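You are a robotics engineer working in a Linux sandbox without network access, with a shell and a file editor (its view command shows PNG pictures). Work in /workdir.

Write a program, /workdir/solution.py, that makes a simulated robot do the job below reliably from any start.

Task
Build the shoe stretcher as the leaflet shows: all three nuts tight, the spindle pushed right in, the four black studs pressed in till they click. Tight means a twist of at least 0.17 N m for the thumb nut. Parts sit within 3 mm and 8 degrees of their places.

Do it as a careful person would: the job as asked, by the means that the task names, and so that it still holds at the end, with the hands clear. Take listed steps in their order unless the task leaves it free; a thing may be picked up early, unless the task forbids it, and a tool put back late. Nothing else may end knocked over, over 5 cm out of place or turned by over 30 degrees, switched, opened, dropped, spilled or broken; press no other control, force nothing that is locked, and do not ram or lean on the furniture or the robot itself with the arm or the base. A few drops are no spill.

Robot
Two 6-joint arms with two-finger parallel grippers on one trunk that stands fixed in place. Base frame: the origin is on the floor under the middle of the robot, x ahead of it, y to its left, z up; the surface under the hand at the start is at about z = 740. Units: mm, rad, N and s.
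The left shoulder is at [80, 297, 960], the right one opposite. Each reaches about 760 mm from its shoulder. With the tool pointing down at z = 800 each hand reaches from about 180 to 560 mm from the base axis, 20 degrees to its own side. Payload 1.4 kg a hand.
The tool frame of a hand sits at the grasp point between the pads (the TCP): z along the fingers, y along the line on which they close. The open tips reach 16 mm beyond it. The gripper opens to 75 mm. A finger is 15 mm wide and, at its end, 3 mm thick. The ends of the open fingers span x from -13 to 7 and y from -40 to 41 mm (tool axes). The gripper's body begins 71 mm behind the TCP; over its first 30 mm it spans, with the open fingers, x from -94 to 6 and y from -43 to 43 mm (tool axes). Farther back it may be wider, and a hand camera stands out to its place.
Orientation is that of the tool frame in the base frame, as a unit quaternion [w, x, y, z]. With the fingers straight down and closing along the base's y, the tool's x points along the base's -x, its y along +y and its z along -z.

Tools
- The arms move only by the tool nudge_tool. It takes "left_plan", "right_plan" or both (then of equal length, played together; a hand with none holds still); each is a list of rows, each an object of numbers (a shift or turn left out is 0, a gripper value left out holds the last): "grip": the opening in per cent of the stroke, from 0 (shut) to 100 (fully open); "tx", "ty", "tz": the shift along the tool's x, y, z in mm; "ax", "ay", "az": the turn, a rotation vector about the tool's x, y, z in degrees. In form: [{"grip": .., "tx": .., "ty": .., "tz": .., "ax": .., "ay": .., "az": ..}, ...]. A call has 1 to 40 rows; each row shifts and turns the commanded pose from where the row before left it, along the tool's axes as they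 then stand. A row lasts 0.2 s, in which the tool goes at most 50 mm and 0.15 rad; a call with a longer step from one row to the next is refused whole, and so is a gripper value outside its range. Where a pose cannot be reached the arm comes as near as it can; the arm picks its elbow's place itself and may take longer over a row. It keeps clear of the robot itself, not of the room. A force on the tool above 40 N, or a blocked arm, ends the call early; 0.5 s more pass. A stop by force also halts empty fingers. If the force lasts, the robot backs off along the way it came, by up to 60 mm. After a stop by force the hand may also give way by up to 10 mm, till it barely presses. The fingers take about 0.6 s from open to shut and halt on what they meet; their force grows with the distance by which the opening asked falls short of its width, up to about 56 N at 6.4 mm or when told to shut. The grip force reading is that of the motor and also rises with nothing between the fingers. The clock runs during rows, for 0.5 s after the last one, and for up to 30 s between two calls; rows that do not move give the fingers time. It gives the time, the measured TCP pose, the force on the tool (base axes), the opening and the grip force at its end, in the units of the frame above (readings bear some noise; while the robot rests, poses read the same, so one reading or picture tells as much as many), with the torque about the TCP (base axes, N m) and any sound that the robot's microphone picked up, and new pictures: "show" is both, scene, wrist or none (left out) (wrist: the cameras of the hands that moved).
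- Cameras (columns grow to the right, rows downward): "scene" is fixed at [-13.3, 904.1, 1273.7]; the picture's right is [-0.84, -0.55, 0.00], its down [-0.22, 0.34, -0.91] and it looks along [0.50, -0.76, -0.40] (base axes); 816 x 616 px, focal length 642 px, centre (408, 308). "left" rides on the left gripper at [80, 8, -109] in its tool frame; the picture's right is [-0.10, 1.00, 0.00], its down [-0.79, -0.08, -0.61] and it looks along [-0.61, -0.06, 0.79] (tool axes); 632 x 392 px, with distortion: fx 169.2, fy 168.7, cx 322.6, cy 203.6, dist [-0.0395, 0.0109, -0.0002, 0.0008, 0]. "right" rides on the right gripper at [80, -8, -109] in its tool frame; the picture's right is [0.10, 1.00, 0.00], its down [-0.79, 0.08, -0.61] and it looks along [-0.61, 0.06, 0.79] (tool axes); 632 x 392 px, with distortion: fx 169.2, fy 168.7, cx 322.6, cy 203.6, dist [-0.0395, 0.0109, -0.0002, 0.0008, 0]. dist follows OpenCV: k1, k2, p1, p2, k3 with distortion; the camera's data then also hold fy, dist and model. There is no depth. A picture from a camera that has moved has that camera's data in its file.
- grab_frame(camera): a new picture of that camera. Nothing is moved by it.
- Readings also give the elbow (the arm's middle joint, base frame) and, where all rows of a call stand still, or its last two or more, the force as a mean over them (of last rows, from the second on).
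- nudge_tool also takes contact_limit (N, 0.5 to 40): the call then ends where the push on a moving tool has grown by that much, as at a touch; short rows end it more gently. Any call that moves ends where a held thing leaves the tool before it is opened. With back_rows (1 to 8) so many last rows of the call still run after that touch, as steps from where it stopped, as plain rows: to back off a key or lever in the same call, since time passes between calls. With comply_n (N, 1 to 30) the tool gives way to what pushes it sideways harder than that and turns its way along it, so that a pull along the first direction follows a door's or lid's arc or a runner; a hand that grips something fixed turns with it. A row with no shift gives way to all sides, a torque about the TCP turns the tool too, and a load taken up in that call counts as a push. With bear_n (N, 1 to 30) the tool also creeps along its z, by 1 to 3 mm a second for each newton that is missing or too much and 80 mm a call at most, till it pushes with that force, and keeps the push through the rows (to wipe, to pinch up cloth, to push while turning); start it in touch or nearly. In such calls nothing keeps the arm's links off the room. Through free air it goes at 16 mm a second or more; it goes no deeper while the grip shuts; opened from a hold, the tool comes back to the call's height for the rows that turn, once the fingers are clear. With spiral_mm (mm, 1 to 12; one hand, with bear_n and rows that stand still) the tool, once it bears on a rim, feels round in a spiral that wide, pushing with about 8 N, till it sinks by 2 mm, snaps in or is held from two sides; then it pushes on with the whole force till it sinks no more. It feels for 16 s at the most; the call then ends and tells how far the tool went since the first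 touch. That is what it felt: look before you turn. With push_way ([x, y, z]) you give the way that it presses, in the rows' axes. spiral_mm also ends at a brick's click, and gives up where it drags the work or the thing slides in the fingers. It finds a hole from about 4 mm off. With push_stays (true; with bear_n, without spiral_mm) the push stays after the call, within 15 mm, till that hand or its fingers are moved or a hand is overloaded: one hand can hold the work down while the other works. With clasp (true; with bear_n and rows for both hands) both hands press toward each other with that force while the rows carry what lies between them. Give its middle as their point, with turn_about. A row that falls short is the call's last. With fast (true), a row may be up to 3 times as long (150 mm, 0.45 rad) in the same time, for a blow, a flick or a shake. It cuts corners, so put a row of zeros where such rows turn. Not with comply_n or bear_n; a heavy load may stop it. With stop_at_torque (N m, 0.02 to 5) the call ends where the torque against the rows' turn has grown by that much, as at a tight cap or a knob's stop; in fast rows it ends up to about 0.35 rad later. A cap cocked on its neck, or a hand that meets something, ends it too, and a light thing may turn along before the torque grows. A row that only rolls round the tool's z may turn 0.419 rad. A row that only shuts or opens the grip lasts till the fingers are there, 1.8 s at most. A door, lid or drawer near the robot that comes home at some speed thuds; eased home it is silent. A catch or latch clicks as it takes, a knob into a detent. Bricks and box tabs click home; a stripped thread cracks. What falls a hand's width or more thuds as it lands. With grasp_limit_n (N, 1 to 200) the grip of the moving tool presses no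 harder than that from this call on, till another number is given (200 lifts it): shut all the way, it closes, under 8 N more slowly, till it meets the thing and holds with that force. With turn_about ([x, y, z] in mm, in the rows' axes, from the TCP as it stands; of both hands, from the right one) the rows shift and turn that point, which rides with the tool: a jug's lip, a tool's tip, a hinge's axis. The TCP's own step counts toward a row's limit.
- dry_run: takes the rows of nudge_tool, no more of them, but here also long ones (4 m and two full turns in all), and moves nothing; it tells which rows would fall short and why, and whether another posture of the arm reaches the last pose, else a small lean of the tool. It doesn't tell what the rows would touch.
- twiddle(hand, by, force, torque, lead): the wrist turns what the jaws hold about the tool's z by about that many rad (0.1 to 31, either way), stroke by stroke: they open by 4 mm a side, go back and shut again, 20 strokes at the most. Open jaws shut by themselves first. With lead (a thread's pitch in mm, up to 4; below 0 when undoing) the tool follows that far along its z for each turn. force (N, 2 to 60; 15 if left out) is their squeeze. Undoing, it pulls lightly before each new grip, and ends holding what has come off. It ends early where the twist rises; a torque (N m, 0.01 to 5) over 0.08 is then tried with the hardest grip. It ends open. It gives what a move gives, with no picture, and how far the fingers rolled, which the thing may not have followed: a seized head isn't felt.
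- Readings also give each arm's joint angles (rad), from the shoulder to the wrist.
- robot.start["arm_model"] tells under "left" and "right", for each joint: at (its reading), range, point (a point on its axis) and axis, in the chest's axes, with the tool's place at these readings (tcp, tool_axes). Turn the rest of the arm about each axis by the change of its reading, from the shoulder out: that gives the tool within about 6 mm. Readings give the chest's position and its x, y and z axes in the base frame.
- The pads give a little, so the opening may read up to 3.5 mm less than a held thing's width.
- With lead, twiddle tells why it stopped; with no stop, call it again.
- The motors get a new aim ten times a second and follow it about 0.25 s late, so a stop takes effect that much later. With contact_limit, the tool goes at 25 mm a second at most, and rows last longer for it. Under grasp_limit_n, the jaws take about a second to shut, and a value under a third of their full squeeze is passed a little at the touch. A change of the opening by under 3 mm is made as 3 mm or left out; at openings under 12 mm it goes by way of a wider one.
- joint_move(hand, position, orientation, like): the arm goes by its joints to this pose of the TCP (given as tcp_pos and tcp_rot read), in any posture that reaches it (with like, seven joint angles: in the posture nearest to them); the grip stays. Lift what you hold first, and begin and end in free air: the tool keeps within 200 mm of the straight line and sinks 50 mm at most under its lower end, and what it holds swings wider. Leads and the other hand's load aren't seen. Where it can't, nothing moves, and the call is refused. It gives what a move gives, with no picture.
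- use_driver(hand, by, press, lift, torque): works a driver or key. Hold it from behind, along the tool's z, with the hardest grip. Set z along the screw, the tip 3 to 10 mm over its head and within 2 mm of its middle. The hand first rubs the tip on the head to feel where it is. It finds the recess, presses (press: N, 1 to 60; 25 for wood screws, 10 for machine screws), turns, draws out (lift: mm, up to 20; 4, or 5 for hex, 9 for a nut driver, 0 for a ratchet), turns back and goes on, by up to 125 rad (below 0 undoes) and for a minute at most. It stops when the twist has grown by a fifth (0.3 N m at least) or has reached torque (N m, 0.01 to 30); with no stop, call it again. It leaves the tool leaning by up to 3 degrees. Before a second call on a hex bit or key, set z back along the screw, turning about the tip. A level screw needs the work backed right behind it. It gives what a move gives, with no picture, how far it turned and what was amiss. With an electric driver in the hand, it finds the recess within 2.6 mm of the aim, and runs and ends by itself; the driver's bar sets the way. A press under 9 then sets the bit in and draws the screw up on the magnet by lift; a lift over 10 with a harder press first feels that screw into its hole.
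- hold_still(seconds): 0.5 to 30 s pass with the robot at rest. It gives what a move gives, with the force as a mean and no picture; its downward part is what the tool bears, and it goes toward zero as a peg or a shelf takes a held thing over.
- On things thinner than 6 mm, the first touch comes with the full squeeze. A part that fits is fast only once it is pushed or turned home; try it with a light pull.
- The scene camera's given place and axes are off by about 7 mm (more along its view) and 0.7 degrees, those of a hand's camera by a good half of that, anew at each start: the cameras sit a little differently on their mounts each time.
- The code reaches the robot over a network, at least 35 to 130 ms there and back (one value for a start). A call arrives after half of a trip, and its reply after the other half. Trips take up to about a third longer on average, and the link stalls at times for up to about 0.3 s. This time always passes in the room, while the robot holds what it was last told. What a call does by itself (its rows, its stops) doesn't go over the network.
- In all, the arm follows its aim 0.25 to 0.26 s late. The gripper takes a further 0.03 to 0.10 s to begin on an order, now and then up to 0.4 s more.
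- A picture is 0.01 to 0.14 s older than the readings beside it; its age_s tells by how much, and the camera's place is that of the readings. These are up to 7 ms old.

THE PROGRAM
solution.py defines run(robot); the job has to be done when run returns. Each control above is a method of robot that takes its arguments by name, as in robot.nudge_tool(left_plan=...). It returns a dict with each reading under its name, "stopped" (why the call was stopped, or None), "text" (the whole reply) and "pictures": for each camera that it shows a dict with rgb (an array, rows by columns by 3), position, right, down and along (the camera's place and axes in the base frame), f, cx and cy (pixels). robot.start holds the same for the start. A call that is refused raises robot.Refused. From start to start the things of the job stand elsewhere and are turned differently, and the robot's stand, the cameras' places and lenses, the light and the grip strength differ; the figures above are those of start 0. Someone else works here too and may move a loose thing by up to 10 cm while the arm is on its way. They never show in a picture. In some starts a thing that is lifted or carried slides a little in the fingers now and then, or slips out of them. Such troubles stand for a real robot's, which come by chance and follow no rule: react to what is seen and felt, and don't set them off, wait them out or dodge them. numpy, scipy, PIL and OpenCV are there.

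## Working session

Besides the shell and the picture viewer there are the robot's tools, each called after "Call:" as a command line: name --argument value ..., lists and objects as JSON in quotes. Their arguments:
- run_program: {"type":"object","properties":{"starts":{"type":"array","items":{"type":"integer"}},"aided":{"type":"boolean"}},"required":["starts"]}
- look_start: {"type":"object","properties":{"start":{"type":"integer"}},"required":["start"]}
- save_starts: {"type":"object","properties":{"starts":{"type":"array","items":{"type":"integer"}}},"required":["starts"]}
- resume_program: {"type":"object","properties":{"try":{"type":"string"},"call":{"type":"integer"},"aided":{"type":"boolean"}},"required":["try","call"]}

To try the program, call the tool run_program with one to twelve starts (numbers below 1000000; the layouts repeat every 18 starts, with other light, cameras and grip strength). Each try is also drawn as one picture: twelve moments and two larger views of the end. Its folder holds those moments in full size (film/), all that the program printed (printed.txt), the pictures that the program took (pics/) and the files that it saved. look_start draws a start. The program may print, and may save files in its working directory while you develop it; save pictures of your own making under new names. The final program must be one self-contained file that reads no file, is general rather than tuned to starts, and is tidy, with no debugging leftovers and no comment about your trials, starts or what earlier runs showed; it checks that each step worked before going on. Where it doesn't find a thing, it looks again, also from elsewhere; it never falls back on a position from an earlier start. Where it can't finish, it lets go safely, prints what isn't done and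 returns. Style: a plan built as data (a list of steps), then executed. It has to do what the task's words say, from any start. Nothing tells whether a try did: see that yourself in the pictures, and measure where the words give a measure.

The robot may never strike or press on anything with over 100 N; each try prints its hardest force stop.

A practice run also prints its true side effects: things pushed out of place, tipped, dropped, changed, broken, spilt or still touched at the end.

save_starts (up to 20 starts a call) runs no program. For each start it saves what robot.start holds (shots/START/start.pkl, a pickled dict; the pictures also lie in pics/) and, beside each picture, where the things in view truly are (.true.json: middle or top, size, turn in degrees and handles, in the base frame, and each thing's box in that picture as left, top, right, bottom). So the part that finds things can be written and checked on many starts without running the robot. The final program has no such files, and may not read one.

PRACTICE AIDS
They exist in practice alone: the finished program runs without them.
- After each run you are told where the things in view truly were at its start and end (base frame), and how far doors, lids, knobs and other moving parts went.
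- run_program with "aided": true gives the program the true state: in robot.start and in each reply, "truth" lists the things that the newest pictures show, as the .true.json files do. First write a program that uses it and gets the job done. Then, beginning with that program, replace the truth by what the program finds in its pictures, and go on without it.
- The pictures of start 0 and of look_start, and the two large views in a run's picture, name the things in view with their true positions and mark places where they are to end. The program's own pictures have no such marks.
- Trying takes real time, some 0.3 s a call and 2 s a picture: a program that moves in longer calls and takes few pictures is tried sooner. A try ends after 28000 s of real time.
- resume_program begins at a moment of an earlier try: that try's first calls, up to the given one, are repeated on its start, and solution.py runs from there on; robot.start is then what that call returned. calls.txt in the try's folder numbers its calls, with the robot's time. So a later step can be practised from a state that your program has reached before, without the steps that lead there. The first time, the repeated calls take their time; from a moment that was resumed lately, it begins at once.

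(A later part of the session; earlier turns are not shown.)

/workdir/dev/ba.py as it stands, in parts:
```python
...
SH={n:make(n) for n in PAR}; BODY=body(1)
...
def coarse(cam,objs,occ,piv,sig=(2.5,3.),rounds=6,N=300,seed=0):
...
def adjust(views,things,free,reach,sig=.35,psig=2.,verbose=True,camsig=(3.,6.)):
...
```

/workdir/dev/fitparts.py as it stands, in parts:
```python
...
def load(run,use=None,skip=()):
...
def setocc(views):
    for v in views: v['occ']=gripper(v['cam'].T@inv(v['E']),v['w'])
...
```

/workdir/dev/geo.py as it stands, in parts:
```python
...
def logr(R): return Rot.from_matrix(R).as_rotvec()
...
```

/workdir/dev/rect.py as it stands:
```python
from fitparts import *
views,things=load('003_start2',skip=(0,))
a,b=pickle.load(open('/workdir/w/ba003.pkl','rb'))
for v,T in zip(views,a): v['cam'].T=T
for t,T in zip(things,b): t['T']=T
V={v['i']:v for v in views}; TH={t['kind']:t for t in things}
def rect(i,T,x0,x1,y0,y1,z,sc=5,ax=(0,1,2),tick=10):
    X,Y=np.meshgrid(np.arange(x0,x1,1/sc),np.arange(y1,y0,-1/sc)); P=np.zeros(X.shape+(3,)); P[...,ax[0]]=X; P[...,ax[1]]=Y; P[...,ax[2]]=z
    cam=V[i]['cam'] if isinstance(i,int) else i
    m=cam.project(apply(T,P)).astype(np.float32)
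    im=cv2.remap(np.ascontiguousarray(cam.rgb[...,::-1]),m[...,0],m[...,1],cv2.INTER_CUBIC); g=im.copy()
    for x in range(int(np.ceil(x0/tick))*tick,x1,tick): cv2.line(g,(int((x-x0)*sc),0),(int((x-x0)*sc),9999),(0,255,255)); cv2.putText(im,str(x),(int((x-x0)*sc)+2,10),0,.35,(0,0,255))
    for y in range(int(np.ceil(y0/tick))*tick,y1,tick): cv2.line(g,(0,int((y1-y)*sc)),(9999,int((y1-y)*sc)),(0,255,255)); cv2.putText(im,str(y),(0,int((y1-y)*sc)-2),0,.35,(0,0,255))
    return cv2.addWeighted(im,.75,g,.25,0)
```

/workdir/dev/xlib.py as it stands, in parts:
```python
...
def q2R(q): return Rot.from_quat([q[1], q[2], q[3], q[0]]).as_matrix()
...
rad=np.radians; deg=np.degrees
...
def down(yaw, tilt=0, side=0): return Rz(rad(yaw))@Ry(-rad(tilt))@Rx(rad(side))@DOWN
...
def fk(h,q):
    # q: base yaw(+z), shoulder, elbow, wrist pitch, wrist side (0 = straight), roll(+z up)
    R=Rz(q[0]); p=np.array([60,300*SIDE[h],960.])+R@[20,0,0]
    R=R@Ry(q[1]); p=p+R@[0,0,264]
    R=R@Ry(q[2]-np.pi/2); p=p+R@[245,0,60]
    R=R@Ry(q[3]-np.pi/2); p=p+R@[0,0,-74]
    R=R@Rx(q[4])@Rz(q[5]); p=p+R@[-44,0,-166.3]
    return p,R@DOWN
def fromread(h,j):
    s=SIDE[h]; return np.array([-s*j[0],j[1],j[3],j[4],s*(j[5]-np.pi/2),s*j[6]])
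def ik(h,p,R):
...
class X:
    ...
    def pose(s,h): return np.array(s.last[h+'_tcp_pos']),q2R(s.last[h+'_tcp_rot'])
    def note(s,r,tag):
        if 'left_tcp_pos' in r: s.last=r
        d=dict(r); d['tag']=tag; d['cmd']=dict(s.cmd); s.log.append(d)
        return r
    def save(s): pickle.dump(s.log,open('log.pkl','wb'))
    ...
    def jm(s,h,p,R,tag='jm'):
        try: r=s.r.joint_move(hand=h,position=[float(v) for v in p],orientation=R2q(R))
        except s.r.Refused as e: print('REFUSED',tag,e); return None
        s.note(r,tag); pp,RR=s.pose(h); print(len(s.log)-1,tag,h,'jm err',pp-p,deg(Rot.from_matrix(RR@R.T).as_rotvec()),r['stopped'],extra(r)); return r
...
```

```bash
cd /workdir
cat > solution.py <<'E'
import sys; sys.path.insert(0,'/workdir/dev')
from xlib import *
def run(robot):
    x=X(robot); h='left'; out=[]
    q0=ik(h,np.array([350,30,850.]),down(-50))
    x.jm(h,*fk(h,q0)); st={'q':q0.copy()}
    def seq(qs,tag,wait=0):
        rows=[]; p,R=fk(h,st['q'])
        for q in qs:
            p1,R1=fk(h,q); rows.append({k:float(v) for k,v in zip(['tx','ty','tz','ax','ay','az'],[*(R.T@(p1-p)),*deg(Rot.from_matrix(R.T@R1).as_rotvec())])}); p,R=p1,R1
        r=robot.nudge_tool(left_plan=rows+[{'tx':0.}]*wait); x.note(r,tag); st['q']=qs[-1].copy()
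        qm=fromread(h,r[h+'_joint angles']); pp,RR=x.pose(h)
        print(tag,'cmd',deg(qs[-1]-q0),'err',deg(qm-qs[-1]),'ik',deg(ik(h,pp,RR)-qs[-1]),pp-p,r[h+'_force'],r['t'])
    o=np.ones(6)
    for a in [1.5,1.7,1.9,2.1,2.2,2.3,2.4,2.2,2.0,1.8,1.6,1.4,1.2,1.0,.8,.7,.6,.5,0,-1.5,0,1.5,0,-1.5,0]: seq([q0+rad(a)*o],'step')
    seq([q0],'wait',10)
    for s in (1,-1,1,-1): seq([q0+s*rad(a)*o for a in (.5,1,1.5,1.25,1,.8,.6,.4,.3,.2,.1,0)],'slow')
    for s in (1,-1,1,-1): seq([q0+s*rad(a)*o*(-1)**i for i,a in enumerate(np.linspace(1.2,0,16))],'dither')
    for s in (1,-1,1,-1): seq([q0+s*rad(a)*o*(-1)**i for i,a in enumerate(np.linspace(.8,0,10))],'dither2')
    for s in (1,-1,1,-1): seq([q0+s*rad(a)*o*(-1)**i for i,a in enumerate(np.linspace(.6,0,16)) for k in (0,1)],'dither3')
    x.save()
E
```

```text
(no output)
```

Call:
run_program --starts '[2,5]' --aided true

```text
start 2: the program crashed; ended at 36 s after 32 calls; force stops 0; side effects: none; picture: runs/006_start2/film.png
truly, at the start (base frame, mm): stretcher frame middle [317.0, -83.0, 766.0], turned -145.0 degrees; left toe block middle [466.0, -279.0, 758.0], turned -94.0 degrees; right toe block middle [398.0, -293.0, 758.0], turned -94.0 degrees; brass bearing middle [231.0, 43.0, 755.0], turned -143.0 degrees; wedge middle [252.0, 250.0, 760.0], turned 16.0 degrees; heel block middle [307.0, 354.0, 757.0], turned -64.0 degrees; link plate middle [412.0, 89.0, 760.0], turned 7.0 degrees; spindle middle [463.0, 175.0, 764.0], turned -83.0 degrees; pressure stud middle [199.0, -232.0, 758.0], turned -66.0 degrees; pressure stud middle [214.0, -265.0, 758.0], turned -66.0 degrees; pressure stud middle [228.0, -298.0, 758.0], turned -66.0 degrees; pressure stud middle [243.0,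 -330.0, 758.0], turned -66.0 degrees; thumb nut middle [329.0, -205.0, 747.0], turned -92.0 degrees; thumb nut middle [337.0, -253.0, 747.0], turned -27.0 degrees; thumb nut middle [332.0, -363.0, 747.0], turned -6.0 degrees; plug block middle [221.0, -281.0, 747.0], turned -66.0 degrees
truly, at the end (base frame, mm): stretcher frame middle [317.0, -83.0, 766.0], turned -145.0 degrees; left toe block middle [466.0, -279.0, 758.0], turned -94.0 degrees; right toe block middle [398.0, -293.0, 758.0], turned -94.0 degrees; brass bearing middle [231.0, 43.0, 755.0], turned -143.0 degrees; wedge middle [252.0, 250.0, 760.0], turned 16.0 degrees; heel block middle [307.0, 354.0, 757.0], turned -64.0 degrees; link plate middle [412.0, 89.0, 760.0], turned 7.0 degrees; spindle middle [463.0, 175.0, 764.0], turned -83.0 degrees; pressure stud middle [199.0, -232.0, 758.0], turned -66.0 degrees; pressure stud middle [214.0, -265.0, 758.0], turned -66.0 degrees; pressure stud middle [228.0, -298.0, 758.0], turned -66.0 degrees; pressure stud middle [243.0, -330.0, 758.0], turned -66.0 degrees; thumb nut middle [329.0, -205.0, 747.0], turned -92.0 degrees; thumb nut middle [337.0, -253.0, 747.0], turned -27.0 degrees; thumb nut middle [332.0, -363.0, 747.0], turned -6.0 degrees; spindle board middle [420.0, 161.0, 753.0], turned -83.0 degrees
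4   0.08  0.1  -0.08  0.06] [-0.69  1.46 -3.  ] [2.8, -1.9, 0.2] 16.9
step cmd [0. 0. 0. 0. 0. 0.] err [-0.12 -0.36 -0.09 -0.04 -0.1  -0.13] ik [-0.1  -0.38 -0.1  -0.03 -0.07 -0.21] [ 0.5 -1.5  2.8] [0.9, -0.7, 1.3] 17.7
step cmd [1.5 1.5 1.5 1.5 1.5 1.5] err [-0.13 -0.48  0.3  -0.28  0.   -0.14] ik [-0.13 -0.5   0.34 -0.34 -0.06 -0.15] [-0.13 -1.13  1.7 ] [2.8, -2.8, 0.0] 18.4
step cmd [0. 0. 0. 0. 0. 0.] err [ 0.46  0.04  0.42  0.24  0.01 -0.07] ik [ 0.5   0.13  0.32  0.28  0.   -0.04] [ 0.1  4.7 -1.7] [3.4, -2.9, -0.4] 19.2
step cmd [-1.5 -1.5 -1.5 -1.5 -1.5 -1.5] err [ 0.24  0.05  0.43  0.25  0.08 -0.24] ik [ 0.31 -0.01  0.53  0.11  0.01 -0.29] [-0.49  3.96 -1.9 ] [-0.1, 0.6, -0.8] 20.0
step cmd [0. 0. 0. 0. 0. 0.] err [ 0.17 -0.36 -0.09 -0.16 -0.22 -0.13] ik [ 0.18 -0.32 -0.21 -0.02 -0.18 -0.23] [ 1.9 -0.6  2.8] [-0.5, 1.0, 1.3] 20.8
wait cmd [0. 0. 0. 0. 0. 0.] err [ 0.17 -0.47 -0.09 -0.04 -0.22 -0.13] ik [ 0.14 -0.37 -0.17 -0.   -0.18 -0.19] [ 1.6 -0.7  3. ] [-0.4, -0.4, 0.6] 23.6
slow cmd [0. 0. 0. 0. 0. 0.] err [ 0.06  0.33 -0.38  0.64  0.3   0.27] ik [ 0.08  0.3  -0.29  0.57  0.29  0.22] [-0.2  1.9 -0.5] [-3.2, 3.5, -0.4] 26.6
slow cmd [0. 0. 0. 0. 0. 0.] err [-0.12 -0.36  0.19 -0.27 -0.22 -0.07] ik [-0.09 -0.34  0.19 -0.18 -0.25 -0.07] [-0.6 -1.2  1.4] [-0.2, -1.6, 0.4] 29.6
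slow cmd [0. 0. 0. 0. 0. 0.] err [ 0.06  0.27 -0.09  0.42  0.01  0.04] ik [ 0.05  0.28 -0.15  0.38  0.07  0.05] [-0.6  1.3 -1. ] [1.3, 0.2, -0.8] 32.5
slow cmd [0. 0. 0. 0. 0. 0.] err [-0.12 -0.53  0.19 -0.27  0.01 -0.07] ik [-0.14 -0.52  0.24 -0.23 -0.07 -0.02] [-0.3 -1.3  2.4] [-0.8, -0.6, 0.2] 35.5
Traceback (most recent call last):
  File "solution.py", line 18, in run
    for s in (1,-1,1,-1): seq([q0+s*rad(a)*o*(-1)**i for i,a in enumerate(np.linspace(1.2,0,16))],'dither')
                          ~~~^^^^^^^^^^^^^^^^^^^^^^^^^^^^^^^^^^^^^^^^^^^^^^^^^^^^^^^^^^^^^^^^^^^^^^^^^^^^^^
  File "solution.py", line 11, in seq
    r=robot.nudge_tool(left_plan=rows+[{'tx':0.}]*wait); x.note(r,tag); st['q']=qs[-1].copy()
Refused: row 2 steps farther than a row can; nothing moved

start 5: the program crashed; ended at 37 s after 32 calls; force stops 0; side effects: none; picture: runs/006_start5/film.png
truly, at the start (base frame, mm): stretcher frame middle [557.0, -126.0, 766.0], turned 47.0 degrees; left toe block middle [616.0, -358.0, 758.0], turned -94.0 degrees; right toe block middle [498.0, -361.0, 758.0], turned -107.0 degrees; brass bearing middle [653.0, 147.0, 755.0], turned -141.0 degrees; wedge middle [683.0, 309.0, 760.0], turned 178.0 degrees; heel block middle [317.0, 33.0, 757.0], turned -33.0 degrees; link plate middle [526.0, 125.0, 760.0], turned 0.0 degrees; spindle middle [586.0, 204.0, 764.0], turned -90.0 degrees; pressure stud middle [340.0, -242.0, 758.0], turned -91.0 degrees; pressure stud middle [339.0, -278.0, 758.0], turned -91.0 degrees; pressure stud middle [339.0, -314.0, 758.0], turned -91.0 degrees; pressure stud middle [338.0, -350.0, 758.0], turned -91.0 degrees; thumb nut middle [315.0, -129.0, 747.0], turned -78.0 degrees; thumb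 nut middle [521.0, -261.0, 747.0], turned -80.0 degrees; thumb nut middle [397.0, -379.0, 747.0], turned -102.0 degrees; black plug middle [312.0, -648.0, 746.0], turned -90.0 degrees
truly, at the end (base frame, mm): stretcher frame middle [557.0, -126.0, 766.0], turned 47.0 degrees; left toe block middle [616.0, -358.0, 758.0], turned -94.0 degrees; right toe block middle [498.0, -361.0, 758.0], turned -107.0 degrees; brass bearing middle [653.0, 147.0, 755.0], turned -141.0 degrees; wedge middle [683.0, 309.0, 760.0], turned 178.0 degrees; heel block middle [317.0, 33.0, 757.0], turned -33.0 degrees; link plate middle [526.0, 125.0, 760.0], turned 0.0 degrees; spindle middle [586.0, 204.0, 764.0], turned -90.0 degrees; pressure stud middle [340.0, -242.0, 758.0], turned -91.0 degrees; pressure stud middle [339.0, -278.0, 758.0], turned -91.0 degrees; pressure stud middle [339.0, -314.0, 758.0], turned -91.0 degrees; pressure stud middle [338.0, -350.0, 758.0], turned -91.0 degrees; thumb nut middle [315.0, -129.0, 747.0], turned -78.0 degrees; thumb nut middle [521.0, -261.0, 747.0], turned -80.0 degrees; thumb nut middle [397.0, -379.0, 747.0], turned -102.0 degrees; spindle board middle [542.0, 195.0, 753.0], turned -90.0 degrees
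5] ik [ 0.2  -0.14  0.72 -0.07  0.06  0.08] [-1.19  3.36 -1.8 ] [-0.5, -0.7, -1.2] 17.9
step cmd [0. 0. 0. 0. 0. 0.] err [-0.06 -0.87  0.54 -0.39 -0.1  -0.36] ik [-0.07 -0.82  0.49 -0.32 -0.14 -0.34] [-0.2 -0.7  3.4] [-4.4, 3.3, -0.4] 18.7
step cmd [1.5 1.5 1.5 1.5 1.5 1.5] err [-0.24 -0.25 -0.28  0.12 -0.29 -0.14] ik [-0.28 -0.31 -0.27  0.15 -0.22 -0.11] [-0.43 -2.83  2.9 ] [3.8, -4.1, -0.1] 19.5
step cmd [0. 0. 0. 0. 0. 0.] err [-0.06  0.33  0.02  0.13  0.18  0.15] ik [-0.02  0.3   0.15 -0.02  0.22  0.12] [-0.7  1.2 -2.5] [4.5, -2.4, -0.8] 20.3
step cmd [-1.5 -1.5 -1.5 -1.5 -1.5 -1.5] err [0.24 0.34 0.32 0.02 0.02 0.05] ik [ 0.24  0.28  0.32  0.03  0.02 -0.06] [-0.29  2.86 -3.1 ] [-1.2, 1.7, -0.7] 21.2
step cmd [0. 0. 0. 0. 0. 0.] err [-0.12 -0.36 -0.38  0.24 -0.22 -0.13] ik [-0.13 -0.29 -0.36  0.21 -0.22 -0.18] [ 0.2 -2.1  3.3] [-1.6, 0.7, 0.9] 22.1
wait cmd [0. 0. 0. 0. 0. 0.] err [-0.12 -0.36 -0.38  0.24 -0.22 -0.13] ik [-0.14 -0.28 -0.4   0.24 -0.22 -0.17] [ 0.2 -2.2  3.4] [0.6, -0.1, 0.3] 24.9
slow cmd [0. 0. 0. 0. 0. 0.] err [ 0.28  0.27 -0.09  0.13  0.13  0.04] ik [ 0.24  0.31 -0.23  0.28 -0.    0.06] [ 0.7  1.6 -1. ] [-4.1, 2.6, -0.3] 27.9
slow cmd [0. 0. 0. 0. 0. 0.] err [-0.12 -0.64  0.42 -0.39 -0.1  -0.07] ik [-0.19 -0.65  0.5  -0.46 -0.03 -0.13] [-0.5 -1.3  2.2] [0.8, -0.3, 0.4] 30.9
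slow cmd [0. 0. 0. 0. 0. 0.] err [0.17 0.16 0.31 0.01 0.13 0.04] ik [0.17 0.17 0.16 0.18 0.07 0.04] [-0.5  2.3 -1.5] [-0.2, -0.5, 0.1] 33.9
slow cmd [0. 0. 0. 0. 0. 0.] err [ 0.06 -0.47  0.02  0.01 -0.22 -0.36] ik [-0.   -0.44  0.05 -0.01 -0.11 -0.31] [ 0.4 -0.5  2.7] [-0.5, 0.5, 0.4] 36.9
Traceback (most recent call last):
  File "solution.py", line 18, in run
    for s in (1,-1,1,-1): seq([q0+s*rad(a)*o*(-1)**i for i,a in enumerate(np.linspace(1.2,0,16))],'dither')
                          ~~~^^^^^^^^^^^^^^^^^^^^^^^^^^^^^^^^^^^^^^^^^^^^^^^^^^^^^^^^^^^^^^^^^^^^^^^^^^^^^^
  File "solution.py", line 11, in seq
    r=robot.nudge_tool(left_plan=rows+[{'tx':0.}]*wait); x.note(r,tag); st['q']=qs[-1].copy()
Refused: row 2 steps farther than a row can; nothing moved
```

```bash
cd /workdir; ls runs; cat runs/006*/printed.txt; cat runs/007*/printed.txt
```

```text
002_start0
003_start2
004_start2
005_start17
006_start2
006_start5
1 jm left jm err [-2.5  0.2 -1.7] [ 0.51  0.27 -0.05] None []
step cmd [1.5 1.5 1.5 1.5 1.5 1.5] err [-0.07 -0.37  0.13 -0.05 -0.23 -0.14] ik [-0.01 -0.37  0.11 -0.14 -0.1  -0.12] [ 0.37 -0.73  1.8 ] [-3.9, 3.3, -0.2] 2.0
step cmd [1.7 1.7 1.7 1.7 1.7 1.7] err [-0.15 -0.17  0.1   0.03 -0.08 -0.06] ik [-0.21 -0.16  0.15 -0.04 -0.02 -0.09] [-1.12 -0.82  0.52] [-1.7, 1.1, 0.8] 2.8
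step cmd [1.9 1.9 1.9 1.9 1.9 1.9] err [-0.13 -0.37  0.53 -0.57 -0.11 -0.14] ik [-0.14 -0.43  0.62 -0.67 -0.03 -0.18] [-0.39 -0.82 -0.  ] [1.1, -1.2, -0.7] 3.6
step cmd [2.1 2.1 2.1 2.1 2.1 2.1] err [ 0.08 -0.45  0.21 -0.14 -0.2  -0.28] ik [ 0.03 -0.4   0.26 -0.22 -0.22 -0.23] [ 0.06 -0.41  1.36] [2.3, -2.9, -0.2] 4.4
step cmd [2.2 2.2 2.2 2.2 2.2 2.2] err [-0.14 -0.38  0.23 -0.07 -0.18 -0.04] ik [-0.18 -0.39  0.28 -0.09 -0.13  0.01] [-1.2  -0.96  1.42] [-3.2, 3.4, -0.7] 5.1
step cmd [2.3 2.3 2.3 2.3 2.3 2.3] err [-0.07 -0.54  0.3  -0.34 -0.23 -0.25] ik [-0.06 -0.51  0.24 -0.24 -0.21 -0.16] [ 0.04 -1.2   2.08] [1.4, -0.9, 0.3] 5.9
step cmd [2.4 2.4 2.4 2.4 2.4 2.4] err [-0.05 -0.24 -0.09  0.02 -0.1  -0.07] ik [-0.07 -0.23 -0.05  0.02 -0.14 -0.12] [ 0.08 -1.04  1.54] [0.6, -1.5, 1.6] 6.7
step cmd [2.2 2.2 2.2 2.2 2.2 2.2] err [ 0.03  0.14 -0.46  0.56 -0.01 -0.04] ik [ 0.04  0.13 -0.56  0.62 -0.   -0.09] [0.4  0.04 1.62] [1.7, -1.8, -1.0] 7.5
step cmd [2. 2. 2. 2. 2. 2.] err [ 0.06 -0.06  0.43 -0.15  0.19  0.05] ik [ 0.07  0.04  0.32 -0.05  0.23  0.06] [-0.56  1.93 -1.22] [-0.3, -0.2, -0.9] 8.3
step cmd [1.8 1.8 1.8 1.8 1.8 1.8] err [ 0.03 -0.15  0.4  -0.18  0.1   0.02] ik [ 0.07 -0.14  0.39 -0.17  0.1   0.07] [-0.4   1.33 -0.49] [-1.2, -0.4, 1.3] 9.1
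step cmd [1.6 1.6 1.6 1.6 1.6 1.6] err [ 0.06  0.16 -0.38  0.42  0.19  0.16] ik [ 0.08  0.19 -0.49  0.59  0.19  0.09] [0.58 0.82 1.01] [-2.2, 2.6, -0.3] 9.8
step cmd [1.4 1.4 1.4 1.4 1.4 1.4] err [ 0.15  0.25 -0.29  0.45  0.1   0.02] ik [ 0.19  0.21 -0.24  0.43  0.08 -0.  ] [ 0.28  1.73 -0.11] [0.7, -0.5, -0.2] 10.6
step cmd [1.2 1.2 1.2 1.2 1.2 1.2] err [0.17 0.22 0.2  0.02 0.07 0.22] ik [0.14 0.25 0.17 0.05 0.08 0.32] [-0.6   1.83 -2.07] [0.0, 1.3, -0.2] 11.4
step cmd [1. 1. 1. 1. 1. 1.] err [0.14 0.36 0.11 0.16 0.1  0.24] ik [0.08 0.41 0.03 0.23 0.17 0.37] [-0.95  1.94 -2.45] [0.0, 0.2, -0.7] 12.2
step cmd [0.8 0.8 0.8 0.8 0.8 0.8] err [ 0.17  0.45 -0.26  0.36  0.13  0.16] ik [ 0.25  0.41 -0.24  0.26  0.06  0.12] [ 0.71  1.75 -1.57] [3.4, -3.3, -0.6] 13.0
step cmd [0.7 0.7 0.7 0.7 0.7 0.7] err [ 0.16  0.43 -0.16  0.35  0.23  0.26] ik [ 0.13  0.53 -0.3   0.39  0.19  0.34] [-0.05  1.6  -2.03] [0.7, -0.6, -0.3] 13.8
step cmd [0.6 0.6 0.6 0.6 0.6 0.6] err [ 0.09  0.65 -0.41  0.56  0.33  0.24] ik [ 0.05  0.68 -0.48  0.58  0.22  0.2 ] [-0.3   1.46 -2.21] [-0.4, 1.1, -0.5] 14.5
step cmd [0.5 0.5 0.5 0.5 0.5 0.5] err [ 0.19  0.35 -0.08  0.03  0.08  0.06] ik [ 0.18  0.34 -0.08  0.02  0.11  0.06] [ 0.75  1.31 -1.89] [1.2, -0.7, 0.5] 15.3
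step cmd [0. 0. 0. 0. 0. 0.] err [0.17 0.45 0.02 0.24 0.18 0.27] ik [ 0.17  0.42 -0.01  0.25  0.14  0.14] [-0.3  2.3 -2.5] [-0.8, 0.8, -0.5] 16.1
step cmd [-1.5 -1.5 -1.5 -1.5 -1.5 -1.5] err [ 0.07  0.34  0.09  0.02 -0.09  0.16] ik [ 0.12  0.4   0.08  0.1  -0.08  0.06] [-0.69  1.46 -3.  ] [2.8, -1.9, 0.2] 16.9
step cmd [0. 0. 0. 0. 0. 0.] err [-0.12 -0.36 -0.09 -0.04 -0.1  -0.13] ik [-0.1  -0.38 -0.1  -0.03 -0.07 -0.21] [ 0.5 -1.5  2.8] [0.9, -0.7, 1.3] 17.7
step cmd [1.5 1.5 1.5 1.5 1.5 1.5] err [-0.13 -0.48  0.3  -0.28  0.   -0.14] ik [-0.13 -0.5   0.34 -0.34 -0.06 -0.15] [-0.13 -1.13  1.7 ] [2.8, -2.8, 0.0] 18.4
step cmd [0. 0. 0. 0. 0. 0.] err [ 0.46  0.04  0.42  0.24  0.01 -0.07] ik [ 0.5   0.13  0.32  0.28  0.   -0.04] [ 0.1  4.7 -1.7] [3.4, -2.9, -0.4] 19.2
step cmd [-1.5 -1.5 -1.5 -1.5 -1.5 -1.5] err [ 0.24  0.05  0.43  0.25  0.08 -0.24] ik [ 0.31 -0.01  0.53  0.11  0.01 -0.29] [-0.49  3.96 -1.9 ] [-0.1, 0.6, -0.8] 20.0
step cmd [0. 0. 0. 0. 0. 0.] err [ 0.17 -0.36 -0.09 -0.16 -0.22 -0.13] ik [ 0.18 -0.32 -0.21 -0.02 -0.18 -0.23] [ 1.9 -0.6  2.8] [-0.5, 1.0, 1.3] 20.8
wait cmd [0. 0. 0. 0. 0. 0.] err [ 0.17 -0.47 -0.09 -0.04 -0.22 -0.13] ik [ 0.14 -0.37 -0.17 -0.   -0.18 -0.19] [ 1.6 -0.7  3. ] [-0.4, -0.4, 0.6] 23.6
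slow cmd [0. 0. 0. 0. 0. 0.] err [ 0.06  0.33 -0.38  0.64  0.3   0.27] ik [ 0.08  0.3  -0.29  0.57  0.29  0.22] [-0.2  1.9 -0.5] [-3.2, 3.5, -0.4] 26.6
slow cmd [0. 0. 0. 0. 0. 0.] err [-0.12 -0.36  0.19 -0.27 -0.22 -0.07] ik [-0.09 -0.34  0.19 -0.18 -0.25 -0.07] [-0.6 -1.2  1.4] [-0.2, -1.6, 0.4] 29.6
slow cmd [0. 0. 0. 0. 0. 0.] err [ 0.06  0.27 -0.09  0.42  0.01  0.04] ik [ 0.05  0.28 -0.15  0.38  0.07  0.05] [-0.6  1.3 -1. ] [1.3, 0.2, -0.8] 32.5
slow cmd [0. 0. 0. 0. 0. 0.] err [-0.12 -0.53  0.19 -0.27  0.01 -0.07] ik [-0.14 -0.52  0.24 -0.23 -0.07 -0.02] [-0.3 -1.3  2.4] [-0.8, -0.6, 0.2] 35.5
Traceback (most recent call last):
  File "solution.py", line 18, in run
    for s in (1,-1,1,-1): seq([q0+s*rad(a)*o*(-1)**i for i,a in enumerate(np.linspace(1.2,0,16))],'dither')
                          ~~~^^^^^^^^^^^^^^^^^^^^^^^^^^^^^^^^^^^^^^^^^^^^^^^^^^^^^^^^^^^^^^^^^^^^^^^^^^^^^^
  File "solution.py", line 11, in seq
    r=robot.nudge_tool(left_plan=rows+[{'tx':0.}]*wait); x.note(r,tag); st['q']=qs[-1].copy()
Refused: row 2 steps farther than a row can; nothing moved
1 jm left jm err [ 0.5 -3.4  1.2] [-0.85 -0.74 -0.46] None []
step cmd [1.5 1.5 1.5 1.5 1.5 1.5] err [ 0.05 -0.48  0.7  -0.57 -0.29 -0.26] ik [ 0.06 -0.52  0.67 -0.59 -0.2  -0.2 ] [-0.13  0.07  0.5 ] [3.1, -2.6, -0.7] 2.4
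step cmd [1.7 1.7 1.7 1.7 1.7 1.7] err [ 0.07 -0.45  0.33 -0.14 -0.31 -0.28] ik [ 0.   -0.49  0.36 -0.15 -0.3  -0.16] [-0.72 -0.32  1.72] [-2.6, 2.0, 0.2] 3.2
step cmd [1.9 1.9 1.9 1.9 1.9 1.9] err [-0.07 -0.48  0.01 -0.05  0.   -0.37] ik [ 0.   -0.47  0.1  -0.21  0.01 -0.28] [ 1.21 -0.72  2.4 ] [1.0, -0.7, 0.9] 4.1
step cmd [2.1 2.1 2.1 2.1 2.1 2.1] err [ 0.08 -0.34 -0.07 -0.08 -0.08 -0.17] ik [ 0.06 -0.4   0.01 -0.14 -0.04 -0.25] [ 1.36 -0.61  2.26] [0.3, -1.0, 0.3] 4.9
step cmd [2.2 2.2 2.2 2.2 2.2 2.2] err [-0.02 -0.38  0.11  0.05 -0.13  0.02] ik [-0.06 -0.29  0.02  0.1  -0.02  0.05] [-0.2  -0.46  1.82] [-2.4, 2.2, 1.5] 5.7
step cmd [2.3 2.3 2.3 2.3 2.3 2.3] err [-0.12 -0.25  0.01  0.12 -0.11 -0.14] ik [-0.13 -0.28  0.09  0.09 -0.11 -0.12] [-0.86 -0.7   1.58] [-2.3, 1.4, 0.4] 6.5
step cmd [2.4 2.4 2.4 2.4 2.4 2.4] err [-0.22 -0.06 -0.09  0.25 -0.1   0.16] ik [-0.22 -0.08 -0.11  0.19 -0.13  0.15] [-1.22 -1.44  1.04] [-1.0, 0.7, 0.4] 7.3
step cmd [2.2 2.2 2.2 2.2 2.2 2.2] err [-0.14  0.14 -0.    0.16  0.1   0.36] ik [-0.11  0.08  0.07  0.09  0.07  0.33] [-1.2   0.04 -0.58] [-0.7, 0.9, -0.7] 8.1
step cmd [2. 2. 2. 2. 2. 2.] err [-0.05  0.16 -0.09  0.36  0.07  0.16] ik [-0.03  0.17 -0.09  0.31  0.07  0.05] [-0.86  0.73 -0.42] [4.5, -3.2, 0.2] 8.9
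step cmd [1.8 1.8 1.8 1.8 1.8 1.8] err [ 0.26  0.36 -0.17  0.45 -0.01  0.02] ik [ 0.27  0.31 -0.11  0.35  0.07  0.13] [ 0.1   2.43 -1.19] [3.7, -3.1, -0.1] 9.8
step cmd [1.6 1.6 1.6 1.6 1.6 1.6] err [0.06 0.22 0.14 0.25 0.3  0.22] ik [0.01 0.27 0.04 0.26 0.33 0.17] [-0.82  1.92 -1.49] [-0.3, 0.7, 0.1] 10.6
step cmd [1.4 1.4 1.4 1.4 1.4 1.4] err [ 0.26  0.13  0.23 -0.18  0.1   0.13] ik [ 0.29  0.06  0.27 -0.18  0.04  0.15] [ 0.58  2.03 -1.41] [1.6, -1.6, 0.0] 11.4
step cmd [1.2 1.2 1.2 1.2 1.2 1.2] err [ 0.06  0.22 -0.09  0.25  0.07  0.16] ik [0.13 0.16 0.03 0.13 0.02 0.08] [-0.2   1.33 -0.97] [2.9, -1.7, -0.9] 12.2
step cmd [1. 1. 1. 1. 1. 1.] err [ 0.14  0.42 -0.58  0.33  0.1   0.13] ik [ 0.16  0.45 -0.58  0.4   0.08  0.07] [ 1.25  0.54 -0.55] [2.3, -1.9, 0.2] 13.0
step cmd [0.8 0.8 0.8 0.8 0.8 0.8] err [ 0.17  0.45 -0.38  0.53  0.13  0.04] ik [ 0.19  0.55 -0.48  0.61  0.1   0.08] [ 0.21  1.85 -1.37] [2.6, -1.7, 0.6] 13.8
step cmd [0.7 0.7 0.7 0.7 0.7 0.7] err [ 0.04  0.03  0.3  -0.17  0.29  0.26] ik [-0.   -0.05  0.47 -0.23  0.34  0.21] [-0.55  1.6  -1.43] [1.9, -1.4, 0.0] 14.6
step cmd [0.6 0.6 0.6 0.6 0.6 0.6] err [-0.03  0.07  0.34 -0.07  0.33  0.24] ik [-0.01 -0.04  0.5  -0.15  0.26  0.16] [-1.1   1.76 -1.51] [0.7, -0.4, -0.6] 15.4
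step cmd [0.5 0.5 0.5 0.5 0.5 0.5] err [-0.04  0.06  0.09  0.26  0.31  0.23] ik [-0.02  0.1   0.05  0.31  0.29  0.21] [-0.95  1.61 -0.49] [0.4, 0.3, 0.1] 16.3
step cmd [0. 0. 0. 0. 0. 0.] err [ 0.06 -0.07  0.54 -0.04  0.18  0.44] ik [0.05 0.06 0.36 0.13 0.18 0.41] [-1.5  2.2 -1.5] [0.3, 1.1, -0.4] 17.1
step cmd [-1.5 -1.5 -1.5 -1.5 -1.5 -1.5] err [ 0.18 -0.06  0.6   0.02  0.08  0.05] ik [ 0.2  -0.14  0.72 -0.07  0.06  0.08] [-1.19  3.36 -1.8 ] [-0.5, -0.7, -1.2] 17.9
step cmd [0. 0. 0. 0. 0. 0.] err [-0.06 -0.87  0.54 -0.39 -0.1  -0.36] ik [-0.07 -0.82  0.49 -0.32 -0.14 -0.34] [-0.2 -0.7  3.4] [-4.4, 3.3, -0.4] 18.7
step cmd [1.5 1.5 1.5 1.5 1.5 1.5] err [-0.24 -0.25 -0.28  0.12 -0.29 -0.14] ik [-0.28 -0.31 -0.27  0.15 -0.22 -0.11] [-0.43 -2.83  2.9 ] [3.8, -4.1, -0.1] 19.5
step cmd [0. 0. 0. 0. 0. 0.] err [-0.06  0.33  0.02  0.13  0.18  0.15] ik [-0.02  0.3   0.15 -0.02  0.22  0.12] [-0.7  1.2 -2.5] [4.5, -2.4, -0.8] 20.3
step cmd [-1.5 -1.5 -1.5 -1.5 -1.5 -1.5] err [0.24 0.34 0.32 0.02 0.02 0.05] ik [ 0.24  0.28  0.32  0.03  0.02 -0.06] [-0.29  2.86 -3.1 ] [-1.2, 1.7, -0.7] 21.2
step cmd [0. 0. 0. 0. 0. 0.] err [-0.12 -0.36 -0.38  0.24 -0.22 -0.13] ik [-0.13 -0.29 -0.36  0.21 -0.22 -0.18] [ 0.2 -2.1  3.3] [-1.6, 0.7, 0.9] 22.1
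wait cmd [0. 0. 0. 0. 0. 0.] err [-0.12 -0.36 -0.38  0.24 -0.22 -0.13] ik [-0.14 -0.28 -0.4   0.24 -0.22 -0.17] [ 0.2 -2.2  3.4] [0.6, -0.1, 0.3] 24.9
slow cmd [0. 0. 0. 0. 0. 0.] err [ 0.28  0.27 -0.09  0.13  0.13  0.04] ik [ 0.24  0.31 -0.23  0.28 -0.    0.06] [ 0.7  1.6 -1. ] [-4.1, 2.6, -0.3] 27.9
slow cmd [0. 0. 0. 0. 0. 0.] err [-0.12 -0.64  0.42 -0.39 -0.1  -0.07] ik [-0.19 -0.65  0.5  -0.46 -0.03 -0.13] [-0.5 -1.3  2.2] [0.8, -0.3, 0.4] 30.9
slow cmd [0. 0. 0. 0. 0. 0.] err [0.17 0.16 0.31 0.01 0.13 0.04] ik [0.17 0.17 0.16 0.18 0.07 0.04] [-0.5  2.3 -1.5] [-0.2, -0.5, 0.1] 33.9
slow cmd [0. 0. 0. 0. 0. 0.] err [ 0.06 -0.47  0.02  0.01 -0.22 -0.36] ik [-0.   -0.44  0.05 -0.01 -0.11 -0.31] [ 0.4 -0.5  2.7] [-0.5, 0.5, 0.4] 36.9
Traceback (most recent call last):
  File "solution.py", line 18, in run
    for s in (1,-1,1,-1): seq([q0+s*rad(a)*o*(-1)**i for i,a in enumerate(np.linspace(1.2,0,16))],'dither')
                          ~~~^^^^^^^^^^^^^^^^^^^^^^^^^^^^^^^^^^^^^^^^^^^^^^^^^^^^^^^^^^^^^^^^^^^^^^^^^^^^^^
  File "solution.py", line 11, in seq
    r=robot.nudge_tool(left_plan=rows+[{'tx':0.}]*wait); x.note(r,tag); st['q']=qs[-1].copy()
Refused: row 2 steps farther than a row can; nothing movedcat: 'runs/007*/printed.txt': No such file or directory
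```

```bash
cd /workdir; cat > solution.py <<'E'
import sys; sys.path.insert(0,'/workdir/dev')
from xlib import *
def run(robot):
    x=X(robot); h='left'; out=[]
    p0,R0=np.array([350,-30,830.]),down(-50)
    x.jm(h,p0+[0,0,60],R0); x.cmd[h]=(p0+[0,0,60],R0)
    def seq(ps,tag,wait=0):
        rows=[]
        for p in ps:
            rows+=x.rows(h,p,R0); x.cmd[h]=(p,R0)
        r=robot.nudge_tool(left_plan=rows+[{'tx':0.}]*wait,show='wrist'); x.note(r,tag)
    seq([p0],'start')
    for i in range(4): seq([p0],'still')
    for i in range(1,9): seq([p0+[0,0,-.5*i]],'down')
    for i in range(1,9): seq([p0+[.5*i,0,-4]],'x')
    for i in range(1,9): seq([p0+[4-.5*i,0,-4]],'x-')
    for d in [(0,0),(0,0),(0,0),(1,0),(0,0),(0,1),(0,0),(-1,0),(0,-1),(0,0)]:
        d=np.r_[d,0]; seq([p0+d+[-4,-4,8],p0+d+[0,0,6],p0+d+[0,0,2],p0+d],'again')
    def dith(s,n,a):
        q0=ik(h,p0,R0); rows=[]; p,R=x.cmd[h]
        for i,k in enumerate(np.linspace(a,0,n)):
            p1,R1=fk(h,q0+s*rad(k)*(-1)**i*np.array([.6,1,-1,.6,.6,.6])); rows.append({k:float(v) for k,v in zip(['tx','ty','tz','ax','ay','az'],[*(R.T@(p1-p)),*deg(Rot.from_matrix(R.T@R1).as_rotvec())])}); p,R=p1,R1
        x.cmd[h]=(p0,R0); x.note(robot.nudge_tool(left_plan=rows,show='wrist'),'dither')
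    for s in (1,-1,1,-1): dith(s,16,1.2)
    x.save()
E
cat > dev/t1.py <<'E'
from fitparts import *
views,things=load(sys.argv[1],skip=(0,))
objs=[(SH[t['kind']],t['T']) for t in things]
setocc(views[:1]); v=views[0]; coarse(v['cam'],objs,v['occ'],v['piv']); 
for r in (3,2,1.5,1.5): setocc(views[:1]); adjust(views[:1],things,{},r,verbose=False)
D=v['cam'].T@inv(v['T0'])
for t in things: t['T0']=t['T'].copy(); t['sd']=np.full(6,1e-5)
for v in views:
    v['cam'].T=D@v['T0']
    for r in (2,1.5,1.5): setocc([v]); adjust([v],things,{},r,verbose=False)
    r,h=v['r'],v['h']; Tt=inv(D)@v['cam'].T@inv(v['E']); p,R=r['cmd'][h]; Tr=pose(r[h+'_tcp_pos'],q2R(r[h+'_tcp_rot']))
    print(r['tag'].ljust(6),'cmd',p-[350,-30,830],'true-cmd',Tt[:3,3]-p,np.degrees(logr(Tt[:3,:3]@R.T)),'read-true',Tr[:3,3]-Tt[:3,3],np.degrees(logr(Tr[:3,:3]@Tt[:3,:3].T)),'cam',(inv(Tr)@v['cam'].given)[:3,3])
print(np.sqrt(np.diag(v['C'])))
E
```

```text
(no output)
```

Call:
run_program --starts '[2]' --aided true

```text
start 2: the program ran to its end; ended at 54 s after 44 calls; force stops 0; side effects: none; picture: runs/007_start2/film.png
truly, at the start (base frame, mm): stretcher frame middle [317.0, -83.0, 766.0], turned -145.0 degrees; left toe block middle [466.0, -279.0, 758.0], turned -94.0 degrees; right toe block middle [398.0, -293.0, 758.0], turned -94.0 degrees; brass bearing middle [231.0, 43.0, 755.0], turned -143.0 degrees; wedge middle [252.0, 250.0, 760.0], turned 16.0 degrees; heel block middle [307.0, 354.0, 757.0], turned -64.0 degrees; link plate middle [412.0, 89.0, 760.0], turned 7.0 degrees; spindle middle [463.0, 175.0, 764.0], turned -83.0 degrees; pressure stud middle [199.0, -232.0, 758.0], turned -66.0 degrees; pressure stud middle [214.0, -265.0, 758.0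], turned -66.0 degrees; pressure stud middle [228.0, -298.0, 758.0], turned -66.0 degrees; pressure stud middle [243.0, -330.0, 758.0], turned -66.0 degrees; thumb nut middle [329.0, -205.0, 747.0], turned -92.0 degrees; thumb nut middle [337.0, -253.0, 747.0], turned -27.0 degrees; thumb nut middle [332.0, -363.0, 747.0], turned -6.0 degrees; plug block middle [221.0, -281.0, 747.0], turned -66.0 degrees
truly, at the end (base frame, mm): stretcher frame middle [317.0, -83.0, 766.0], turned -145.0 degrees; left toe block middle [466.0, -279.0, 758.0], turned -94.0 degrees; right toe block middle [398.0, -293.0, 758.0], turned -94.0 degrees; brass bearing middle [231.0, 43.0, 755.0], turned -143.0 degrees; wedge middle [252.0, 250.0, 760.0], turned 16.0 degrees; heel block middle [307.0, 354.0, 757.0], turned -64.0 degrees; link plate middle [412.0, 89.0, 760.0], turned 7.0 degrees; spindle middle [463.0, 175.0, 764.0], turned -83.0 degrees; pressure stud middle [199.0, -232.0, 758.0], turned -66.0 degrees; pressure stud middle [214.0, -265.0, 758.0], turned -66.0 degrees; pressure stud middle [228.0, -298.0, 758.0], turned -66.0 degrees; pressure stud middle [243.0, -330.0, 758.0], turned -66.0 degrees; thumb nut middle [329.0, -205.0, 747.0], turned -92.0 degrees; thumb nut middle [337.0, -253.0, 747.0], turned -27.0 degrees; thumb nut middle [332.0, -363.0, 747.0], turned -6.0 degrees; spindle board middle [420.0, 161.0, 753.0], turned -83.0 degrees
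1 jm left jm err [0.6 0.4 1.3] [-0.2  -0.16  0.31] None []
```

```bash
cd /workdir/dev; export OMP_NUM_THREADS=1 OPENBLAS_NUM_THREADS=1; python t1.py 007_start2
```

```text
start  cmd [0. 0. 0.] true-cmd [ 0.1  -0.09  2.27] [-0.38 -0.32  0.35] read-true [ 0.5  -0.11  0.33] [0.13 0.05 0.01] cam [  80.62    8.01 -109.  ]
still  cmd [0. 0. 0.] true-cmd [-0.05  0.05  1.93] [-0.34 -0.27  0.35] read-true [ 0.15 -0.25  0.27] [ 0.14  0.11 -0.04] cam [  80.55    7.88 -109.06]
still  cmd [0. 0. 0.] true-cmd [-0.07  0.05  1.92] [-0.34 -0.26  0.35] read-true [ 0.17 -0.25  0.28] [ 0.14  0.11 -0.04] cam [  80.55    7.88 -109.06]
still  cmd [0. 0. 0.] true-cmd [-0.1   0.04  1.9 ] [-0.33 -0.26  0.35] read-true [ 0.2  -0.24  0.3 ] [ 0.13  0.1  -0.04] cam [  80.61    7.8  -108.96]
still  cmd [0. 0. 0.] true-cmd [-0.11  0.05  1.88] [-0.32 -0.25  0.34] read-true [ 0.21 -0.25  0.22] [ 0.12  0.09 -0.04] cam [  80.69    7.86 -109.06]
down   cmd [ 0.   0.  -0.5] true-cmd [ 0.05 -0.16  2.06] [-0.28 -0.2   0.34] read-true [ 0.15 -0.14  0.24] [0.08 0.04 0.11] cam [  80.39    8.24 -109.26]
down   cmd [ 0.  0. -1.] true-cmd [ 0.   -0.1   1.58] [-0.23 -0.16  0.34] read-true [ 0.4  -0.3   0.42] [ 0.03 -0.    0.12] cam [  80.55    8.37 -109.06]
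down   cmd [ 0.   0.  -1.5] true-cmd [ 0.02 -0.1   2.06] [-0.23 -0.14  0.34] read-true [ 0.38 -0.3   0.44] [ 0.03 -0.02  0.12] cam [  80.55    8.37 -109.06]
down   cmd [ 0.  0. -2.] true-cmd [ 0.25 -0.34  2.11] [-0.3  -0.2   0.32] read-true [ 0.65  0.04 -0.11] [0.1  0.04 0.14] cam [  80.52    8.09 -109.46]
down   cmd [ 0.   0.  -2.5] true-cmd [ 0.2  -0.31  2.59] [-0.31 -0.21  0.32] read-true [ 0.6  -0.09  0.11] [ 0.11  0.05 -0.01] cam [  80.54    7.88 -109.36]
down   cmd [ 0.  0. -3.] true-cmd [ 0.44 -0.57  2.87] [-0.35 -0.25  0.31] read-true [ 0.66  0.07 -0.07] [ 0.1  -0.01 -0.01] cam [  80.49    7.96 -109.4 ]
down   cmd [ 0.   0.  -3.5] true-cmd [ 0.42 -0.55  3.34] [-0.35 -0.25  0.31] read-true [ 0.58 -0.05  0.06] [ 0.1  -0.02 -0.01] cam [  80.49    7.96 -109.4 ]
down   cmd [ 0.  0. -4.] true-cmd [-0.04 -0.17  2.09] [-0.26 -0.15  0.3 ] read-true [ 0.54 -0.03  0.21] [ 0.06 -0.01  0.  ] cam [  80.67    7.72 -109.46]
x      cmd [ 0.5  0.  -4. ] true-cmd [-0.45 -0.27  1.91] [-0.25 -0.14  0.3 ] read-true [0.45 0.07 0.09] [ 0.05 -0.02  0.  ] cam [  80.53    7.73 -109.56]
x      cmd [ 1.  0. -4.] true-cmd [-0.21 -0.95  1.56] [-0.32 -0.2   0.25] read-true [0.81 0.25 0.14] [0.12 0.04 0.06] cam [  80.61    7.8  -109.36]
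x      cmd [ 1.5  0.  -4. ] true-cmd [-0.66 -0.98  1.56] [-0.31 -0.19  0.24] read-true [1.06 0.18 0.24] [0.11 0.03 0.07] cam [  80.89    7.78 -109.26]
x      cmd [ 2.  0. -4.] true-cmd [-0.87 -1.02  2.2 ] [-0.3  -0.18  0.12] read-true [1.17 0.82 0.1 ] [0.1  0.02 0.18] cam [  80.69    7.86 -109.46]
x      cmd [ 2.5  0.  -4. ] true-cmd [-1.19 -1.1   2.22] [-0.34 -0.22  0.06] read-true [1.39 0.8  0.08] [0.14 0.06 0.25] cam [  80.84    7.99 -109.46]
x      cmd [ 3.  0. -4.] true-cmd [-1.69 -1.13  2.21] [-0.34 -0.23  0.06] read-true [1.39 0.73 0.19] [0.14 0.07 0.25] cam [  80.9     7.92 -109.36]
x      cmd [ 3.5  0.  -4. ] true-cmd [-2.21 -0.79  1.2 ] [-0.32 -0.17  0.03] read-true [1.41 0.59 0.3 ] [0.11 0.01 0.28] cam [  80.5     8.23 -109.26]
x      cmd [ 4.  0. -4.] true-cmd [-2.75 -0.88  1.27] [-0.27 -0.15  0.03] read-true [1.35 0.68 0.33] [ 0.07 -0.01  0.17] cam [  80.44    8.02 -109.26]
x-     cmd [ 3.5  0.  -4. ] true-cmd [-2.22 -0.85  1.27] [-0.28 -0.16  0.04] read-true [1.32 0.65 0.33] [ 0.08 -0.    0.27] cam [  80.43    8.17 -109.26]
x-     cmd [ 3.  0. -4.] true-cmd [-1.81 -0.85  1.26] [-0.26 -0.16  0.03] read-true [1.21 0.55 0.44] [ 0.06 -0.    0.17] cam [  80.52    8.09 -109.26]
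x-     cmd [ 2.5  0.  -4. ] true-cmd [-1.3  -0.87  1.24] [-0.25 -0.14  0.03] read-true [1.2  0.57 0.46] [ 0.05 -0.02  0.17] cam [  80.52    8.09 -109.16]
x-     cmd [ 2.  0. -4.] true-cmd [-0.86 -0.78  0.69] [-0.22 -0.1   0.03] read-true [1.16 0.48 0.41] [ 0.02 -0.06  0.17] cam [  80.52    8.09 -109.16]
x-     cmd [ 1.5  0.  -4. ] true-cmd [-0.34 -0.73  0.64] [-0.24 -0.09  0.03] read-true [1.14 0.43 0.46] [ 0.04 -0.07  0.17] cam [  80.52    8.09 -109.26]
x-     cmd [ 1.  0. -4.] true-cmd [ 0.06 -0.75  0.7 ] [-0.22 -0.07  0.04] read-true [ 0.24 -0.15  0.6 ] [ 0.01 -0.09  0.06] cam [  80.55    8.08 -109.26]
x-     cmd [ 0.5  0.  -4. ] true-cmd [ 0.51 -0.75  0.74] [-0.21 -0.1   0.04] read-true [ 0.59 -0.05  0.26] [ 0.01 -0.06  0.06] cam [  80.69    8.07 -109.26]
x-     cmd [ 0.  0. -4.] true-cmd [ 0.08  0.21 -0.88] [-0.02  0.09  0.04] read-true [ 0.72 -0.01  0.48] [ 0.02 -0.09  0.06] cam [  80.66    7.91 -109.3 ]
again  cmd [0. 0. 0.] true-cmd [-0.65 -1.1   0.31] [-0.03  0.06  0.1 ] read-true [0.95 0.6  0.09] [0.08 0.04 0.2 ] cam [  80.74    7.91 -109.36]
again  cmd [0. 0. 0.] true-cmd [-1.86 -0.26 -1.59] [0.05 0.17 0.12] read-true [1.26 0.86 0.59] [ 0.15 -0.01  0.19] cam [  80.51    7.7  -108.94]
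again  cmd [0. 0. 0.] true-cmd [-2.66  0.12 -1.95] [0.08 0.19 0.09] read-true [0.36 0.18 0.25] [ 0.12 -0.03  0.12] cam [  80.57    8.12 -109.54]
again  cmd [1. 0. 0.] true-cmd [-1.5  -1.77  2.67] [-0.27 -0.19  0.03] read-true [1.3  0.77 0.13] [0.07 0.03 0.18] cam [  80.57    7.87 -109.26]
again  cmd [0. 0. 0.] true-cmd [-0.74 -1.75  2.21] [-0.25 -0.18  0.09] read-true [1.04 0.75 0.09] [0.05 0.02 0.12] cam [  80.35    7.82 -109.26]
again  cmd [0. 1. 0.] true-cmd [-2.8  -1.24 -1.5 ] [0.07 0.18 0.  ] read-true [1.6  0.94 0.4 ] [ 0.09 -0.13  0.2 ] cam [  80.56    7.84 -109.38]
again  cmd [0. 0. 0.] true-cmd [-2.83 -0.66 -0.91] [-0.    0.12  0.02] read-true [1.03 0.86 0.21] [ 0.05 -0.02  0.18] cam [  80.4     7.72 -109.46]
again  cmd [-1.  0.  0.] true-cmd [-1.87 -0.7  -0.68] [-0.08  0.11  0.13] read-true [1.37 0.7  0.78] [ 0.08 -0.11  0.18] cam [  80.33    7.95 -109.2 ]
again  cmd [ 0. -1.  0.] true-cmd [-1.54 -1.97  3.18] [-0.3  -0.24 -0.15] read-true [ 0.24  0.07 -0.28] [0.09 0.08 0.09] cam [  80.45    8.16 -109.46]
again  cmd [0. 0. 0.] true-cmd [-2.05 -1.31  0.44] [-0.15  0.02 -0.19] read-true [1.55 0.81 0.56] [ 0.1  -0.13  0.29] cam [  80.49    8.29 -109.14]
dither cmd [0. 0. 0.] true-cmd [-0.12  0.87 -1.68] [0.07 0.07 0.01] read-true [ 0.42 -0.37  0.38] [ 0.04 -0.12 -0.06] cam [  80.71    7.98 -109.52]
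dither cmd [0. 0. 0.] true-cmd [-0.75  0.2  -0.69] [-0.13  0.25 -0.07] read-true [0.45 0.   0.49] [0.13 0.   0.01] cam [  80.69    7.98 -109.  ]
dither cmd [0. 0. 0.] true-cmd [-1.28 -0.49 -0.67] [-0.25  0.13 -0.34] read-true [1.18 0.49 0.47] [ 0.14 -0.08  0.29] cam [  80.65    8.21 -109.28]
dither cmd [0. 0. 0.] true-cmd [-1.72 -0.56 -1.19] [-0.02  0.06 -0.1 ] read-true [0.82 0.46 0.39] [ 0.02 -0.06  0.19] cam [  80.44    7.86 -109.3 ]
[0.   0.   0.   0.1  0.09 0.06]
```

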